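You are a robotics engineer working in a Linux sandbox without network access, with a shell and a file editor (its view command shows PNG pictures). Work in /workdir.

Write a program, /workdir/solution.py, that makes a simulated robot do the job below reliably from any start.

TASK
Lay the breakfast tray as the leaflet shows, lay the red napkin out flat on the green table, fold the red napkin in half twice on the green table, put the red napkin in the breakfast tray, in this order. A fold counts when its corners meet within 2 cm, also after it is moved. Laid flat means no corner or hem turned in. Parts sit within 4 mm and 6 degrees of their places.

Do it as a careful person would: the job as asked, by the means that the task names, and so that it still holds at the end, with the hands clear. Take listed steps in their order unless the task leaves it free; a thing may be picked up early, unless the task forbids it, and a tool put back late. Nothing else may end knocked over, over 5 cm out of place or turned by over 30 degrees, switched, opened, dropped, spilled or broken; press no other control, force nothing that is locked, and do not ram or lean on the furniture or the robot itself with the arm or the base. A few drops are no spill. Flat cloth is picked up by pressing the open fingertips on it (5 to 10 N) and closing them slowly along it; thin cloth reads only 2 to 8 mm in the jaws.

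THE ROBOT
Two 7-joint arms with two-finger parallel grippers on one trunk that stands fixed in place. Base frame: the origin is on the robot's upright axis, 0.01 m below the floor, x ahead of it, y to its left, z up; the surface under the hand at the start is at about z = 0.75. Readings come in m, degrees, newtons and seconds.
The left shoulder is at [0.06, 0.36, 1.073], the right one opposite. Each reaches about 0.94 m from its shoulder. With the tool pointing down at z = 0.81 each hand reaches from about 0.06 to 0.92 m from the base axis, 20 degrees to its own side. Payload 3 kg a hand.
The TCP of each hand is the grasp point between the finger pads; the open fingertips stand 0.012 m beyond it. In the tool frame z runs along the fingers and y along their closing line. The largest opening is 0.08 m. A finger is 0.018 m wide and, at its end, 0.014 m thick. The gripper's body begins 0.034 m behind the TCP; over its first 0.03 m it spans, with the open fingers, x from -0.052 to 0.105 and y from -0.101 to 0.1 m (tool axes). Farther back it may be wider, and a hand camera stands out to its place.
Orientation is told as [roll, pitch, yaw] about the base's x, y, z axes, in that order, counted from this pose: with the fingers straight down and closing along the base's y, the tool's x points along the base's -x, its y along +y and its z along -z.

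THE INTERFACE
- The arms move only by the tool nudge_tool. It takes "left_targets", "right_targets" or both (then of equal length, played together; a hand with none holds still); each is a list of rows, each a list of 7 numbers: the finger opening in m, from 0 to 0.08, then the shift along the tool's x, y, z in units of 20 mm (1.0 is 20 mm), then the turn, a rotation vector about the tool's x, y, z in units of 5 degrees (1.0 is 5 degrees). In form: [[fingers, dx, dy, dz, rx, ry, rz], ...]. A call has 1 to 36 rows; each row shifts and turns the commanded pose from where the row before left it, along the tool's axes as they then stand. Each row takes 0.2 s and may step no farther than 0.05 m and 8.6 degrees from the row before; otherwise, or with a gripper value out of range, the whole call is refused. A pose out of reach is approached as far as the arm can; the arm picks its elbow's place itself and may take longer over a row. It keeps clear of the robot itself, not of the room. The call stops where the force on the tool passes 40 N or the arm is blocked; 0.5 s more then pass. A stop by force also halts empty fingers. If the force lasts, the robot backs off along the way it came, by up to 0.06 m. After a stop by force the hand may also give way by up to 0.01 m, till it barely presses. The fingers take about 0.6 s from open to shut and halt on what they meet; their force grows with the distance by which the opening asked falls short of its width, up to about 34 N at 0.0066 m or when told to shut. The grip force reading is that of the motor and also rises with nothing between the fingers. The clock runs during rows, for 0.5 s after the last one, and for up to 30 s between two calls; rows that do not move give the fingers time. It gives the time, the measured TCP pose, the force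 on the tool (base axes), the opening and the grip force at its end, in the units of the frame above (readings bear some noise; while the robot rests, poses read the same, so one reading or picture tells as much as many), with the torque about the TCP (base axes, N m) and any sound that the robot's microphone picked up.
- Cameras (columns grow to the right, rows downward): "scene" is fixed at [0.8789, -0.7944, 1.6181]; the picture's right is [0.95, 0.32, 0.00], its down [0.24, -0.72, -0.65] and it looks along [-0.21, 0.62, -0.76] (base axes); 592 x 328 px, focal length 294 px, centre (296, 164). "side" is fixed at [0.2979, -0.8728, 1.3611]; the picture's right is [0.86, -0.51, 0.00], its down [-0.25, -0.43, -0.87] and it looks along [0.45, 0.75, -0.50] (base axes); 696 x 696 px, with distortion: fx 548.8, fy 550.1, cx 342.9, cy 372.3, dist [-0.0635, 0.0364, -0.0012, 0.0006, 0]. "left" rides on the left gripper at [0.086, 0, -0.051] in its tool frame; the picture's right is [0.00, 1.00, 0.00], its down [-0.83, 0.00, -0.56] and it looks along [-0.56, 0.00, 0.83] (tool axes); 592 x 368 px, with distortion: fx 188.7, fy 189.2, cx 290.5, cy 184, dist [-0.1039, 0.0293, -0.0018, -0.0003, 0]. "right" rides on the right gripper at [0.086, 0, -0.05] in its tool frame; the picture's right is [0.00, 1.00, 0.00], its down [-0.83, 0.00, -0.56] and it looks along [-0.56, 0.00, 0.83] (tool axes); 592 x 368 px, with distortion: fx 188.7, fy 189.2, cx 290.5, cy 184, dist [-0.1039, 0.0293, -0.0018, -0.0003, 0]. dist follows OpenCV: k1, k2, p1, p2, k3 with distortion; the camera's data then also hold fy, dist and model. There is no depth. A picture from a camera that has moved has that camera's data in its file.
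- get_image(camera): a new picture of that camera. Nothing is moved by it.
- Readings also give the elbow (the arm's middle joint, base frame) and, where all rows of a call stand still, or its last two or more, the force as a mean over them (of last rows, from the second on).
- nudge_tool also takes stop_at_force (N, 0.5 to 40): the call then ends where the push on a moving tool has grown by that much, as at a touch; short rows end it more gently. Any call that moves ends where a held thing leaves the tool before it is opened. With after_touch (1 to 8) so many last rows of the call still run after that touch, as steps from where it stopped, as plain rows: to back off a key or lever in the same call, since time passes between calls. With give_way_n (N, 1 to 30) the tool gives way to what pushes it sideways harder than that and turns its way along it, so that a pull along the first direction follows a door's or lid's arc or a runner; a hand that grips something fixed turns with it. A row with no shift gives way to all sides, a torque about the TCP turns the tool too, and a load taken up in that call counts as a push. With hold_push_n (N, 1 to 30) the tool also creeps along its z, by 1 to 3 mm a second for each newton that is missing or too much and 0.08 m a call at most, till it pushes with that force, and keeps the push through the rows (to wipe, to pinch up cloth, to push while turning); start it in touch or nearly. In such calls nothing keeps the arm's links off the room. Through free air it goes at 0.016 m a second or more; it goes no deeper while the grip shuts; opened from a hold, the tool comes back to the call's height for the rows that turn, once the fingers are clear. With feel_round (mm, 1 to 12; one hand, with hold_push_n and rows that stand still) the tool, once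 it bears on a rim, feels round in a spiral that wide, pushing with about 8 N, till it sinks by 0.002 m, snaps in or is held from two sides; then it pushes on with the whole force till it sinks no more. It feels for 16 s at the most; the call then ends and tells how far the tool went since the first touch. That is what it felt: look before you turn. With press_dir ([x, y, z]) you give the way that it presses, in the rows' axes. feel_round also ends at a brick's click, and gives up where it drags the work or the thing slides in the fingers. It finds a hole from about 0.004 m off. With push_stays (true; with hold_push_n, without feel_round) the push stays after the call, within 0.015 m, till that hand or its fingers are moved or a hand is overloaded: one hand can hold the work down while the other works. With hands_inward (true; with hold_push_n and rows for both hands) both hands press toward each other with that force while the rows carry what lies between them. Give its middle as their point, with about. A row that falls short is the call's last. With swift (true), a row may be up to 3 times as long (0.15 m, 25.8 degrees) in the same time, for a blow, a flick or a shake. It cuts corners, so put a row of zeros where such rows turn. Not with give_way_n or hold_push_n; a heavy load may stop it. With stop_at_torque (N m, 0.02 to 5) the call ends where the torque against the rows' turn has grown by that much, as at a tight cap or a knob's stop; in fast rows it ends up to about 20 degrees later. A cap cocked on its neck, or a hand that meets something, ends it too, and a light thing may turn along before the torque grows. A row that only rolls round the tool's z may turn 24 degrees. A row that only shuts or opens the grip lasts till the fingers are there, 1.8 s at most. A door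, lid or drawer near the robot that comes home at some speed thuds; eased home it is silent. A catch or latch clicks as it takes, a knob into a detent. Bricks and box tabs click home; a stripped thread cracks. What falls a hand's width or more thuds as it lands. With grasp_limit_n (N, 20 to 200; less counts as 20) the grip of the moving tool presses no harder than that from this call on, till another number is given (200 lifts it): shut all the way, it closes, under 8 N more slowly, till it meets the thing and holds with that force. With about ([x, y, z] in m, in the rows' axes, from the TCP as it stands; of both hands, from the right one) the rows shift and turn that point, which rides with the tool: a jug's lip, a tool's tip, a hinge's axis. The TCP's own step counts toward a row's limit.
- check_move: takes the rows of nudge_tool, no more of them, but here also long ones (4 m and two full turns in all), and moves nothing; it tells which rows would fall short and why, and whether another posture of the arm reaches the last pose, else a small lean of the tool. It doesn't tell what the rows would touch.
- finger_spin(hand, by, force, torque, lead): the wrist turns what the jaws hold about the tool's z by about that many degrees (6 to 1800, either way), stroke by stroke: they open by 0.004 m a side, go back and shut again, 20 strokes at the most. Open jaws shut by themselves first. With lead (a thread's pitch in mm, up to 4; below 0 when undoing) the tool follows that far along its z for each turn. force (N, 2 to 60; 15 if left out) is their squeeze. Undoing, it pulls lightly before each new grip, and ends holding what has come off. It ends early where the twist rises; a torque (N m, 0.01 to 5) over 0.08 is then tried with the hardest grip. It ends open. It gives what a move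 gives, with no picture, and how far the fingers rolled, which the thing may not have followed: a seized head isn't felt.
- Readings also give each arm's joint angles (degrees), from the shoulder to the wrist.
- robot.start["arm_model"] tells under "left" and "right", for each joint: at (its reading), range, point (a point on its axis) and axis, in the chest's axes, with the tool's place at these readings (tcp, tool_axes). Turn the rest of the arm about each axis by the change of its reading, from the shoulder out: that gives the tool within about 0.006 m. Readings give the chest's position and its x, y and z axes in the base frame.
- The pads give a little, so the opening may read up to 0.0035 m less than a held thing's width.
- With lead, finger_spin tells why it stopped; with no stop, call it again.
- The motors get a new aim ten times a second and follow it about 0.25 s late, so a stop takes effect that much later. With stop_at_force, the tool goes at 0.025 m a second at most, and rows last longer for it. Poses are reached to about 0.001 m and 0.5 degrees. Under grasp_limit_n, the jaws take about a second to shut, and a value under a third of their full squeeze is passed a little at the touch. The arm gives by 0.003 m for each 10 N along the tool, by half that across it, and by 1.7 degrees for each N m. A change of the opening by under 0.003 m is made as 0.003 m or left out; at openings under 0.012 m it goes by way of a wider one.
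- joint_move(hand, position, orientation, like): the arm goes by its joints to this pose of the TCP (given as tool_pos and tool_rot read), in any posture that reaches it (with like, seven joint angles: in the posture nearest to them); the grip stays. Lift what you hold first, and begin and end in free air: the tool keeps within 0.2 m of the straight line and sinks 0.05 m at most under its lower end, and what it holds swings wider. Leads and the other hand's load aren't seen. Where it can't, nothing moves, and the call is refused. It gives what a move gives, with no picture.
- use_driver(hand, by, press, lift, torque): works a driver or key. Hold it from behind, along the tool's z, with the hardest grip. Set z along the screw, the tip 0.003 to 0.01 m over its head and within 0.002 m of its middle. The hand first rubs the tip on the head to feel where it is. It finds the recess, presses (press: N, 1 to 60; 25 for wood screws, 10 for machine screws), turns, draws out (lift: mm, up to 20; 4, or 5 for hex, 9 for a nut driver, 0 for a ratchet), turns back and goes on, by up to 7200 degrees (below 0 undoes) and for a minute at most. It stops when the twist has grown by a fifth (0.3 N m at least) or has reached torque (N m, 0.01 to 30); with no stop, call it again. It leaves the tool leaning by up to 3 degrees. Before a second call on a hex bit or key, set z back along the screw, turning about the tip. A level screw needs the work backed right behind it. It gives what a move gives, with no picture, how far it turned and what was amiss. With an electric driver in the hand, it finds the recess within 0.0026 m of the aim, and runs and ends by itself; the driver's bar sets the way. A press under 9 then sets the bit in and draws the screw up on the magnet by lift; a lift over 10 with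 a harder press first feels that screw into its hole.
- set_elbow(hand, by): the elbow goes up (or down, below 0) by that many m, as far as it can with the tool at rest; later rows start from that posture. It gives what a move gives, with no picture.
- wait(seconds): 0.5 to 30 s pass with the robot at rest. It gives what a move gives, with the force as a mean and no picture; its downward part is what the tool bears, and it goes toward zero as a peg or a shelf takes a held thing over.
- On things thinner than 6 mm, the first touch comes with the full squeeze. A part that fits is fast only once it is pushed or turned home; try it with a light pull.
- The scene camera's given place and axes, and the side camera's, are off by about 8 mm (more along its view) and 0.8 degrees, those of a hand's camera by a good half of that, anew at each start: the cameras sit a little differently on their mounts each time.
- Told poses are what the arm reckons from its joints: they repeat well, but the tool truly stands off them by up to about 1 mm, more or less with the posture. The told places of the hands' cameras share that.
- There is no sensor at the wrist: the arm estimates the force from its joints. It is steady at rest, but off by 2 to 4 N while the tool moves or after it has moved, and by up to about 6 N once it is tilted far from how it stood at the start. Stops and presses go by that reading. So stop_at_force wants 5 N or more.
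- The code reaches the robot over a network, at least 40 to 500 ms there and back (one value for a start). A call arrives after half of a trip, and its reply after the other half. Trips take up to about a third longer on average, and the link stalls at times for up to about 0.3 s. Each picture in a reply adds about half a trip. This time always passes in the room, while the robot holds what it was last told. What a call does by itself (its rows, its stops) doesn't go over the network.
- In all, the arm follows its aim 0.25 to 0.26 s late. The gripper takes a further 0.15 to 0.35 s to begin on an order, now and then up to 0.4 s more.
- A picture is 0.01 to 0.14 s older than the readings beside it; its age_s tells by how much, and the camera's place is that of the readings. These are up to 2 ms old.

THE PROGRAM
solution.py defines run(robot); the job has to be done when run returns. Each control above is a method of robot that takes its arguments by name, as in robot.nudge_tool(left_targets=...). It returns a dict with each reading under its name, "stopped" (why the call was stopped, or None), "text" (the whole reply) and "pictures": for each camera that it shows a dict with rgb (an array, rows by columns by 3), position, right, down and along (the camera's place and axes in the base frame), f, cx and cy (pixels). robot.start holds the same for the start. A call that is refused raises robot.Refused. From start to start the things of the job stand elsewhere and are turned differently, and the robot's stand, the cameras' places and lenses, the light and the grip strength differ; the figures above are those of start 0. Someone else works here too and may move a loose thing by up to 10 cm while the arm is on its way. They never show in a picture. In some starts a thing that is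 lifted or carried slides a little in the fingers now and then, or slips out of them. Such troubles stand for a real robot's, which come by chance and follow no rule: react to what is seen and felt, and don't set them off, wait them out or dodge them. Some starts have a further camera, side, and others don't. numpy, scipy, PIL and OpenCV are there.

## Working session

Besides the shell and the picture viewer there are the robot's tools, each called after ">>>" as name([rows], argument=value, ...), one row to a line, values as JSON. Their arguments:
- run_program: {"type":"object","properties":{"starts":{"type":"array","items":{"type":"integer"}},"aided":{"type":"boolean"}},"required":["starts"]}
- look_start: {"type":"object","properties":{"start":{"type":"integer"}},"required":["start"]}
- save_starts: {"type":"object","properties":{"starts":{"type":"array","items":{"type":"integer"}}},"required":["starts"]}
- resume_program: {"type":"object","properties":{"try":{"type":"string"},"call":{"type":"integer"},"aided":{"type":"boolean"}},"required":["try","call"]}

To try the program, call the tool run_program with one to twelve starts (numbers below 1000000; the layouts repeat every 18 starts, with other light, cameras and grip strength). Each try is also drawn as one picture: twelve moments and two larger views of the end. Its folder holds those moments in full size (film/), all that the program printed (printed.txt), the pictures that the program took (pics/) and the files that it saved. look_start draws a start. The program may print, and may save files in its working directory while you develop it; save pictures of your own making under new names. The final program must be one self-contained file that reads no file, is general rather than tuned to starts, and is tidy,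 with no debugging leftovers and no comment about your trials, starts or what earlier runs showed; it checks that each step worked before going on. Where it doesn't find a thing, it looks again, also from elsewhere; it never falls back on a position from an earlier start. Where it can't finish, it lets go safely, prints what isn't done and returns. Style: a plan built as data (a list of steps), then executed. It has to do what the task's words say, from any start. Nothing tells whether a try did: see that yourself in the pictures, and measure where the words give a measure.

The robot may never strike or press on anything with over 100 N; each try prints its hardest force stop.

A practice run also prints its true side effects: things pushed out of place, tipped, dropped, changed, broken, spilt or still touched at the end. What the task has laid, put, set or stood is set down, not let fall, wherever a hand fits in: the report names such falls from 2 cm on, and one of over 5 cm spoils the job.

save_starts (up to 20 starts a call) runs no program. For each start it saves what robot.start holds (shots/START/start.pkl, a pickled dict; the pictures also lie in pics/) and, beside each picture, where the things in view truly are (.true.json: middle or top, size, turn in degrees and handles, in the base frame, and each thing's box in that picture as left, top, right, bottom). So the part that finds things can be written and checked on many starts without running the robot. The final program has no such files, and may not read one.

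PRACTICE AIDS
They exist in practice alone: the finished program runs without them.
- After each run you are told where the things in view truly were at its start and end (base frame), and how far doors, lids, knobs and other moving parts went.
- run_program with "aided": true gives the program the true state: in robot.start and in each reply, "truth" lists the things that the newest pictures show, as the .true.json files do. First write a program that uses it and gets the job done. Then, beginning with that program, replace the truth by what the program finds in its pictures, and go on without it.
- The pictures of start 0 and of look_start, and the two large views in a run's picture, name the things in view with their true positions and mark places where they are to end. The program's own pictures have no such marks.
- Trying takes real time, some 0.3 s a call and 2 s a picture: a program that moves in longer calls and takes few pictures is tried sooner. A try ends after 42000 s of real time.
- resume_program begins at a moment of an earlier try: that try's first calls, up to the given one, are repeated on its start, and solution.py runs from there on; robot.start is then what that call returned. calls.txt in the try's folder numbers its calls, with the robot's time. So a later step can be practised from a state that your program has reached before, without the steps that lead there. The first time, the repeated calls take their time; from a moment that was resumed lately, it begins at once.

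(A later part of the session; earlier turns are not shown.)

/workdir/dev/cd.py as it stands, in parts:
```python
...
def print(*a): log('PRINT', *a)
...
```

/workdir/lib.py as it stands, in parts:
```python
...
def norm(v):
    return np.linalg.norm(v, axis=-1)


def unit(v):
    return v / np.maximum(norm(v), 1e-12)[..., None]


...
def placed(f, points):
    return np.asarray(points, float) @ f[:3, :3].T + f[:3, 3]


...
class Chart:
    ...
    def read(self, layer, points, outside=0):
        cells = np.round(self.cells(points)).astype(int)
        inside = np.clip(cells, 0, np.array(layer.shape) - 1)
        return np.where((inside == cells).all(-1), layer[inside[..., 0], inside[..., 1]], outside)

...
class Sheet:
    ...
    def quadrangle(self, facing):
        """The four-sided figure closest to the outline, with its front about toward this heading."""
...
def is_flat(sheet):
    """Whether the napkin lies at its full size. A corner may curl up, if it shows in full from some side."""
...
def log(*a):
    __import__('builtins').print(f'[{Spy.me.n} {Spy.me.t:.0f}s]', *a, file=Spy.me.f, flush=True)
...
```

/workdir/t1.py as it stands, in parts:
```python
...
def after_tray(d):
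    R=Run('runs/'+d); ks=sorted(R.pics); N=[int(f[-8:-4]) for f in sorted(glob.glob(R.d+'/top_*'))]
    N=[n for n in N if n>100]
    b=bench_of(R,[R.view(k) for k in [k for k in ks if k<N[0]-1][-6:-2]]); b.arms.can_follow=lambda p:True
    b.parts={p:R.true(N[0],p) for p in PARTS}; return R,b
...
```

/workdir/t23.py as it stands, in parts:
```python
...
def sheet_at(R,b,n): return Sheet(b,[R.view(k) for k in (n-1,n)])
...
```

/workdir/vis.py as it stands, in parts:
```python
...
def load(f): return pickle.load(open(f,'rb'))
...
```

View /workdir/pics/a.png

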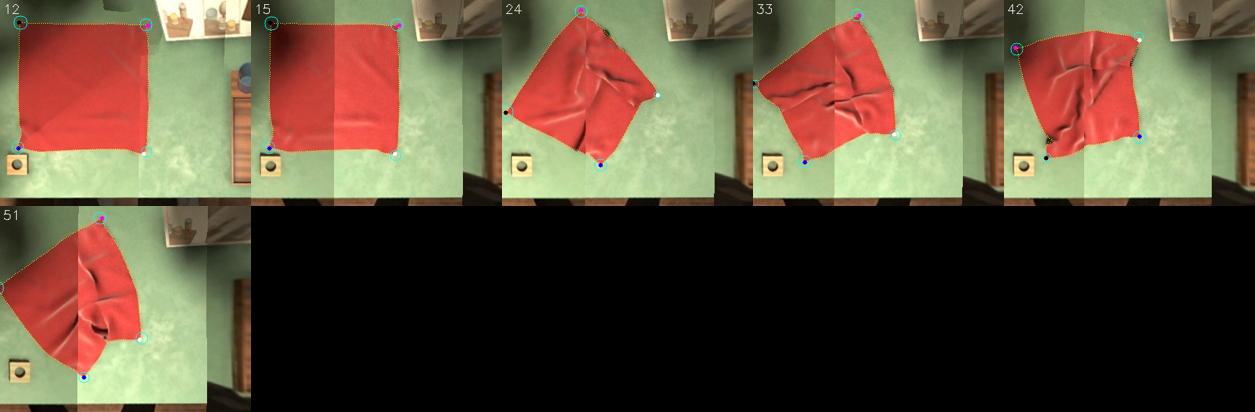

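```bash
cd /workdir && cat > t26.py <<'EOF'
"""t26.py RUN_startN..: flatness measures of nearly flat states against the truth"""
from t23 import *
def allstates(d):
    last=None
    for l in open(f'runs/{d}/log.txt'):
        if '] sheet' in l and '[[' in l:
            m=re.search(r'sheet \[(.*?)\] (\d+) (\(.*\))',l); o,op,top=ast.literal_eval(m.group(3)); last=(int(l.split()[0][1:]),np.array(o),op,top)
        elif ('HANG2' in l or 'hang_by_one' in l or 'FLAT' in l or 'TWIST' in l) and last: yield last; last=None
for d in sys.argv[1:]:
    R,b=after_tray(d)
    for n,o,op,top in allstates(d):
        if op<.95: continue
        s=sheet_at(R,b,n); o=placed(b.table,o/1e3); q=s.quadrangle(0); sp=(q.sides[:2]+q.sides[2:])/2
        shown=s.chart.read(s.chart.count["red"], q.corners + 0.006 * unit(s.middle - q.corners)) > 0
        j=cdist(q.corners,o).argmin(1); inw=norm((q.corners-o[j])[:,:2]); k=inw.argmax(); kb=q.bluntness.argmax()
        f='+' if np.cross(o[1]-o[0],o[2]-o[1])[2]>0 else '-'
        print(d[9:],n,op,f,'FLAT' if is_flat(s) else '    ',f'sp{sp.min()*1e3:.0f},{sp.mean()*1e3:.0f} st{q.stray*1e3:.0f} bl{q.bluntness[kb]*1e3:.0f}{"s" if shown[kb] else ""} c{j[k]+1}{"" if k==kb else "!"} in{inw[k]*1e3:.0f} z{(o[j[k],2]-b.top)*1e3:.0f}',flush=True)
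EOF
python3 t26.py 074_start{36,43,46,48,49,50,51,53} 051_start{0,3,6,20,27,28,31,32,34} 2>&1 | tail -70
```

```text
43 313 1.0 - FLAT sp371,372 st3 bl6 c3! in4 z0
43 519 0.96 -      sp358,364 st22 bl25 c2 in42 z0
43 572 0.95 -      sp361,363 st22 bl21 c2 in45 z5
43 637 0.96 -      sp361,366 st20 bl18 c2 in41 z5
43 902 0.97 -      sp369,371 st7 bl18 c2 in28 z0
43 944 0.97 -      sp369,371 st7 bl17 c2 in27 z0
46 340 0.98 +      sp370,371 st6 bl11 c4 in15 z14
46 404 1.0 +      sp371,373 st3 bl14 c4 in16 z14
46 459 0.96 +      sp368,369 st19 bl11s c4 in14 z13
46 582 0.97 + FLAT sp367,370 st10 bl12s c4 in13 z13
48 647 0.97 -      sp366,369 st6 bl14 c4 in22 z0
49 316 0.99 +      sp370,372 st4 bl13 c4 in15 z16
49 365 0.98 +      sp370,371 st4 bl13 c4 in19 z15
49 448 0.98 +      sp368,371 st5 bl13 c4 in13 z15
49 469 0.99 + FLAT sp365,368 st4 bl8 c4 in6 z13
50 558 0.97 +      sp368,373 st7 bl16 c4 in22 z15
50 615 0.98 + FLAT sp370,373 st7 bl14s c4 in18 z15
50 797 0.98 - FLAT sp371,374 st3 bl6 c2! in4 z1
51 672 1.0 - FLAT sp371,373 st4 bl5 c2 in7 z1
53 489 0.96 -      sp365,368 st11 bl29 c2 in52 z1
53 531 0.95 -      sp364,367 st11 bl27 c2 in51 z1
53 796 0.95 -      sp363,367 st10 bl19 c2 in31 z1
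53 910 0.98 -      sp367,369 st12 bl19 c2 in31 z1
3 303 0.96 +      sp360,360 st17 bl17 c3 in14 z1
20 670 0.95 +      sp358,359 st18 bl20 c3 in19 z3
20 687 0.95 +      sp357,358 st18 bl19 c3 in17 z3
20 701 0.95 +      sp358,359 st19 bl19 c3 in17 z3
20 714 0.95 +      sp357,358 st18 bl19 c3 in17 z3
27 388 0.96 -      sp360,362 st4 bl5 c1! in11 z1
27 554 0.96 -      sp352,360 st14 bl6s c3! in5 z1
27 578 0.98 -      sp365,365 st12 bl3s c2! in9 z1
28 528 0.96 +      sp362,362 st5 bl11 c4 in10 z19
31 331 0.96 +      sp359,361 st6 bl4 c3! in10 z1
31 377 0.95 + FLAT sp360,363 st4 bl6 c4! in18 z1
32 545 0.96 +      sp354,358 st23 bl16 c2 in46 z0
34 876 0.97 -      sp365,367 st12 bl19 c2 in21 z23
34 892 0.98 -      sp365,368 st9 bl16s c2 in18 z23
```

```bash
cd /workdir && awk -F'[][ ]' '$2>=590 && $2<=610' runs/074_start46/log.txt | cut -c1-330 | head -30; python3 jt.py 074_start46 596 608 j | cut -c1-220; cat jt.py
```

```text
[590 1319s] F0 [[-186, -193, 1], [188, -181, 1], [184, 184, 1], [-177, 169, 13]]
[594 1336s] PINCH l gap 0.052 2.0 [51, 310] yaw -123 lean 0 sw 17
[594 1336s] PINCH r gap 0.052 2.0 [-120, 27] yaw 57 lean 0 sw 13
[594 1336s] F1 [[-164, -192, 1], [163, -187, 1], [165, 184, 1], [-156, 172, 13]] [2.0, 2.0]
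[598 1351s] lay ([-152, 294], 133, 'run130', [2.0, 2.0], [[-168, -190, 2], [-166, -188, 1], [-166, 185, 3], [-157, 173, 15]])
[601 1356s] push_over [[-168, -190, 2], [-166, -188, 1], [-166, 185, 3], [-157, 173, 15]]
[602 1358s]   ! nudge_tool ['left hand out of reach, approached as far as the arm can: row 1 (row 1: joint 5, 6 at its end (1 is at the shoulder); short by 0.03 m and 0.0 degrees)']
[602 1358s] FOLDED [3, 376, 364, 373, 361, 19]
[602 1358s] PRINT fold the napkin in half: the arm fell short
[604 1361s]   ! nudge_tool ['left hand out of reach, approached as far as the arm can: row 1 (row 1: joint 5, 6 at its end (1 is at the shoulder); short by 0.009 m and 0.0 degrees)']
[605 1363s]   ! nudge_tool ['left hand out of reach, approached as far as the arm can: row 2 (row 2: joint 5, 6 at its end (1 is at the shoulder); short by 0.009 m and 1.0 degrees)']
[606 1364s]   ! nudge_tool ['left hand out of reach, approached as far as the arm can: row 3 (row 3: joint 5, 6 at its end (1 is at the shoulder); short by 0.01 m and 1.0 degrees)']
[606 1364s] FOLD 1 0.052 A
[607 1365s]   ! nudge_tool ['left hand out of reach, approached as far as the arm can: row 1 (row 1: joint 5, 6 at its end (1 is at the shoulder); short by 0.011 m and 1.0 degrees)']
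[607 1365s] FOLDED [3, 376, 364, 373, 361, 19]
[607 1365s] PRINT fold the napkin in half: the arm fell short
[609 1368s] FOLD 1 0.052 A
[610 1370s]   ! nudge_tool ['left hand out of reach, approached as far as the arm can: row 2 (row 2: joint 5, 6 at its end (1 is at the shoulder); short by 0.016 m and 7.0 degrees)']
[610 1370s] FOLDED [3, 376, 364, 373, 361, 19]
[610 1370s] PRINT fold the napkin in half: the arm fell short
596 l [0.758 0.037 0.948] T[188 187 209] [  55    0 -136] e[0.36 0.41 1.2 ] F[-1  0  0] [-21  57  46  94 -80  -3 -61] r [ 0.517 -0.187  0.95 ] T[-47 -44 211] [-55   0  43] e[ 0.13 -0.28  1.38] F[ 1  2 -1] [-87  -7 121 14
597 l [0.758 0.038 0.948] T[188 188 209] [  55    0 -136] e[0.36 0.41 1.2 ] F[0 0 1] [-21  57  46  94 -80  -3 -61] r [ 0.517 -0.187  0.949] T[-47 -44 211] [-55   0  43] e[ 0.13 -0.28  1.38] F[1 2 0] [-87  -7 121 141 -70 
598 l [0.542 0.267 0.767] T[-34 410  29] [   5    0 -136] e[0.33 0.29 1.24] F[-1  0 -1] [  20   44  -17  103 -152  -33   28] r [0.301 0.039 0.766] T[-269  176   28] [-5  0 44] e[ 0.12 -0.16  1.32] F[0 1 0] [-98 -26 161 1
599 l [0.542 0.267 0.767] T[-34 411  28] [   5    0 -136] e[0.33 0.29 1.24] F[-1  0 -2] [  20   44  -17  103 -152  -33   28] r [0.3   0.039 0.766] T[-269  176   28] [-5  0 44] e[ 0.11 -0.16  1.32] F[0 1 0] [-98 -26 161 1
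600 l [0.514 0.296 0.769] T[-63 439  30] [   6    0 -136] e[0.32 0.31 1.27] F[ 0 -1 -1] [  16   39  -16  113 -148  -28   19] r [0.273 0.068 0.768] T[-298  205   29] [-6  0 44] e[ 0.08 -0.14  1.31] F[-2  0  0] [-86 -29 15
601 l [0.515 0.296 0.828] T[-62 439  90] [   6    0 -136] e[0.29 0.32 1.3 ] F[0 1 0] [  14   32  -12  113 -160  -33   30] r [0.274 0.068 0.827] T[-297  205   89] [-6  0 44] e[ 0.06 -0.18  1.34] F[ 0  2 -1] [-73 -21 140 1
602 l [0.514 0.296 0.838] T[-63 439 100] [   7    0 -136] e[0.28 0.33 1.31] F[-1  0  0] [  12   30   -9  114 -163  -33   33] r [0.273 0.068 0.867] T[-298  205  128] [-7  0 44] e[ 0.06 -0.21  1.36] F[-2  1  0] [-67 -15 13
603 l [0.514 0.296 0.838] T[-63 439 100] [   7    0 -136] e[0.28 0.33 1.31] F[-1  0  0] [  12   30   -9  114 -163  -33   33] r [0.273 0.068 0.867] T[-298  205  128] [-7  0 44] e[ 0.06 -0.21  1.36] F[-2  1  0] [-67 -15 13
604 l [0.513 0.296 0.845] T[-64 439 107] [   7    1 -136] e[0.28 0.33 1.31] F[-1  1  0] [  12   29  -10  114 -163  -33   34] r [0.273 0.068 0.868] T[-298  205  130] [-7  0 44] e[ 0.06 -0.21  1.36] F[-2  1  0] [-67 -15 13
605 l [0.511 0.296 0.851] T[-66 439 113] [   8    1 -136] e[0.28 0.33 1.32] F[0 1 0] [  12   27  -10  115 -163  -33   34] r [0.273 0.068 0.868] T[-298  205  130] [-7  0 44] e[ 0.06 -0.21  1.36] F[-2  0  0] [-67 -15 133 1
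606 l [0.522 0.307 0.849] T[-55 450 111] [   8    1 -136] e[0.28 0.33 1.31] F[-1  1  1] [  10   29   -9  113 -163  -33   31] r [0.255 0.052 0.868] T[-315  188  130] [-7  0 44] e[ 0.06 -0.23  1.37] F[-2 -1  0] [-63 -11 13
607 l [0.521 0.308 0.857] T[-57 451 119] [   8    2 -136] e[0.27 0.33 1.32] F[-1  0 -1] [  11   27  -10  114 -163  -33   32] r [0.255 0.052 0.868] T[-315  188  130] [-7  0 44] e[ 0.06 -0.23  1.37] F[-2 -1  0] [-63 -11 13
608 l [0.521 0.307 0.857] T[-56 451 119] [   8    2 -136] e[0.28 0.33 1.32] F[-1  0 -1] [  11   27  -10  114 -163  -33   32] r [0.255 0.052 0.868] T[-315  188  130] [-7  0 44] e[ 0.06 -0.23  1.37] F[-2 -1  0] [-63 -11 13
import pickle,sys,numpy as np
from lib import *
D=pickle.load(open(f'runs/{sys.argv[1]}/data.pkl','rb'))
for n,r in D['joints']:
    if int(sys.argv[2])<=n<=int(sys.argv[3]): print(n,*[f"{h[0]} {np.round(r[h+'_tool_pos'],3)} T{(placed(inverse(D['table']),r[h+'_tool_pos'])*1e3).round().astype(int)} {np.round(r[h+'_tool_rot']).astype(int)} e{np.round(r[h+'_elbow'],2)} F{np.round(r[h+'_force']).astype(int)}"+(f" {np.round(r[h+'_joint angles']).astype(int)}" if len(sys.argv)>4 else '') for h in HANDS])
```

```bash
cd /workdir && grep -n -m6 -B3 "PRINT.*fell short" runs/073_start44/log.txt | cut -c1-300 | head -24; python3 -c "
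import pickle,glob
f=glob.glob('shots/*/start.pkl')[0]; d=pickle.load(open(f,'rb'))
for h in ('left','right'):
    m=d['arm_model'][h]; print(h,[(j['range']) for j in (m['joints'] if isinstance(m,dict) else m)])
"
```

```text
307-[1051 2290s]   ! nudge_tool ['left hand out of reach, approached as far as the arm can: row 1 (row 1: the arm would meet the other arm; short by 0.005 m and 0.0 degrees)']
308-[1052 2291s]   ! nudge_tool ['left hand out of reach, approached as far as the arm can: row 1 (row 1: the arm would meet the other arm; short by 0.044 m and 0.0 degrees)']
309-[1052 2291s] SETBACK in spread_napkin the arm fell short
310:[1052 2291s] PRINT lay the napkin out flat: the arm fell short
--
312-[1055 2295s]   ! nudge_tool ['left hand out of reach, approached as far as the arm can: row 1 (row 1: the arm would meet the other arm; short by 0.009 m and 0.0 degrees)']
313-[1056 2296s]   ! nudge_tool ['left hand out of reach, approached as far as the arm can: row 1 (row 1: the arm would meet the other arm; short by 0.037 m and 0.0 degrees)']
314-[1056 2296s] SETBACK in spread_napkin the arm fell short
315:[1056 2296s] PRINT lay the napkin out flat: the arm fell short
--
317-[1059 2299s]   ! nudge_tool ['left hand out of reach, approached as far as the arm can: row 1 (row 1: the arm would meet the other arm; short by 0.009 m and 0.0 degrees)']
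318-[1060 2300s]   ! nudge_tool ['left hand out of reach, approached as far as the arm can: row 1 (row 1: the arm would meet the other arm; short by 0.037 m and 0.0 degrees)']
319-[1060 2300s] SETBACK in spread_napkin the arm fell short
320:[1060 2300s] PRINT lay the napkin out flat: the arm fell short
--
322-[1063 2303s]   ! nudge_tool ['left hand out of reach, approached as far as the arm can: row 1 (row 1: the arm would meet the other arm; short by 0.009 m and 0.0 degrees)']
323-[1064 2304s]   ! nudge_tool ['left hand out of reach, approached as far as the arm can: row 1 (row 1: the arm would meet the other arm; short by 0.037 m and 0.0 degrees)']
324-[1064 2304s] SETBACK in spread_napkin the arm fell short
325:[1064 2304s] PRINT lay the napkin out flat: the arm fell short
--
327-[1067 2308s]   ! nudge_tool ['left hand out of reach, approached as far as the arm can: row 1 (row 1: the arm would meet the other arm; short by 0.009 m and 0.0 degrees)']
328-[1068 2308s]   ! nudge_tool ['left hand out of reach, approached as far as the arm can: row 1 (row 1: the arm would meet the other arm; short by 0.037 m and 0.0 degrees)']
329-[1068 2308s] SETBACK in spread_napkin the arm fell short
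330:[1068 2308s] PRINT lay the napkin out flat: the arm fell shortTraceback (most recent call last):
  File "<string>", line 5, in <module>
    m=d['arm_model'][h]; print(h,[(j['range']) for j in (m['joints'] if isinstance(m,dict) else m)])
                                                         ~^^^^^^^^^^
KeyError: 'joints'
```

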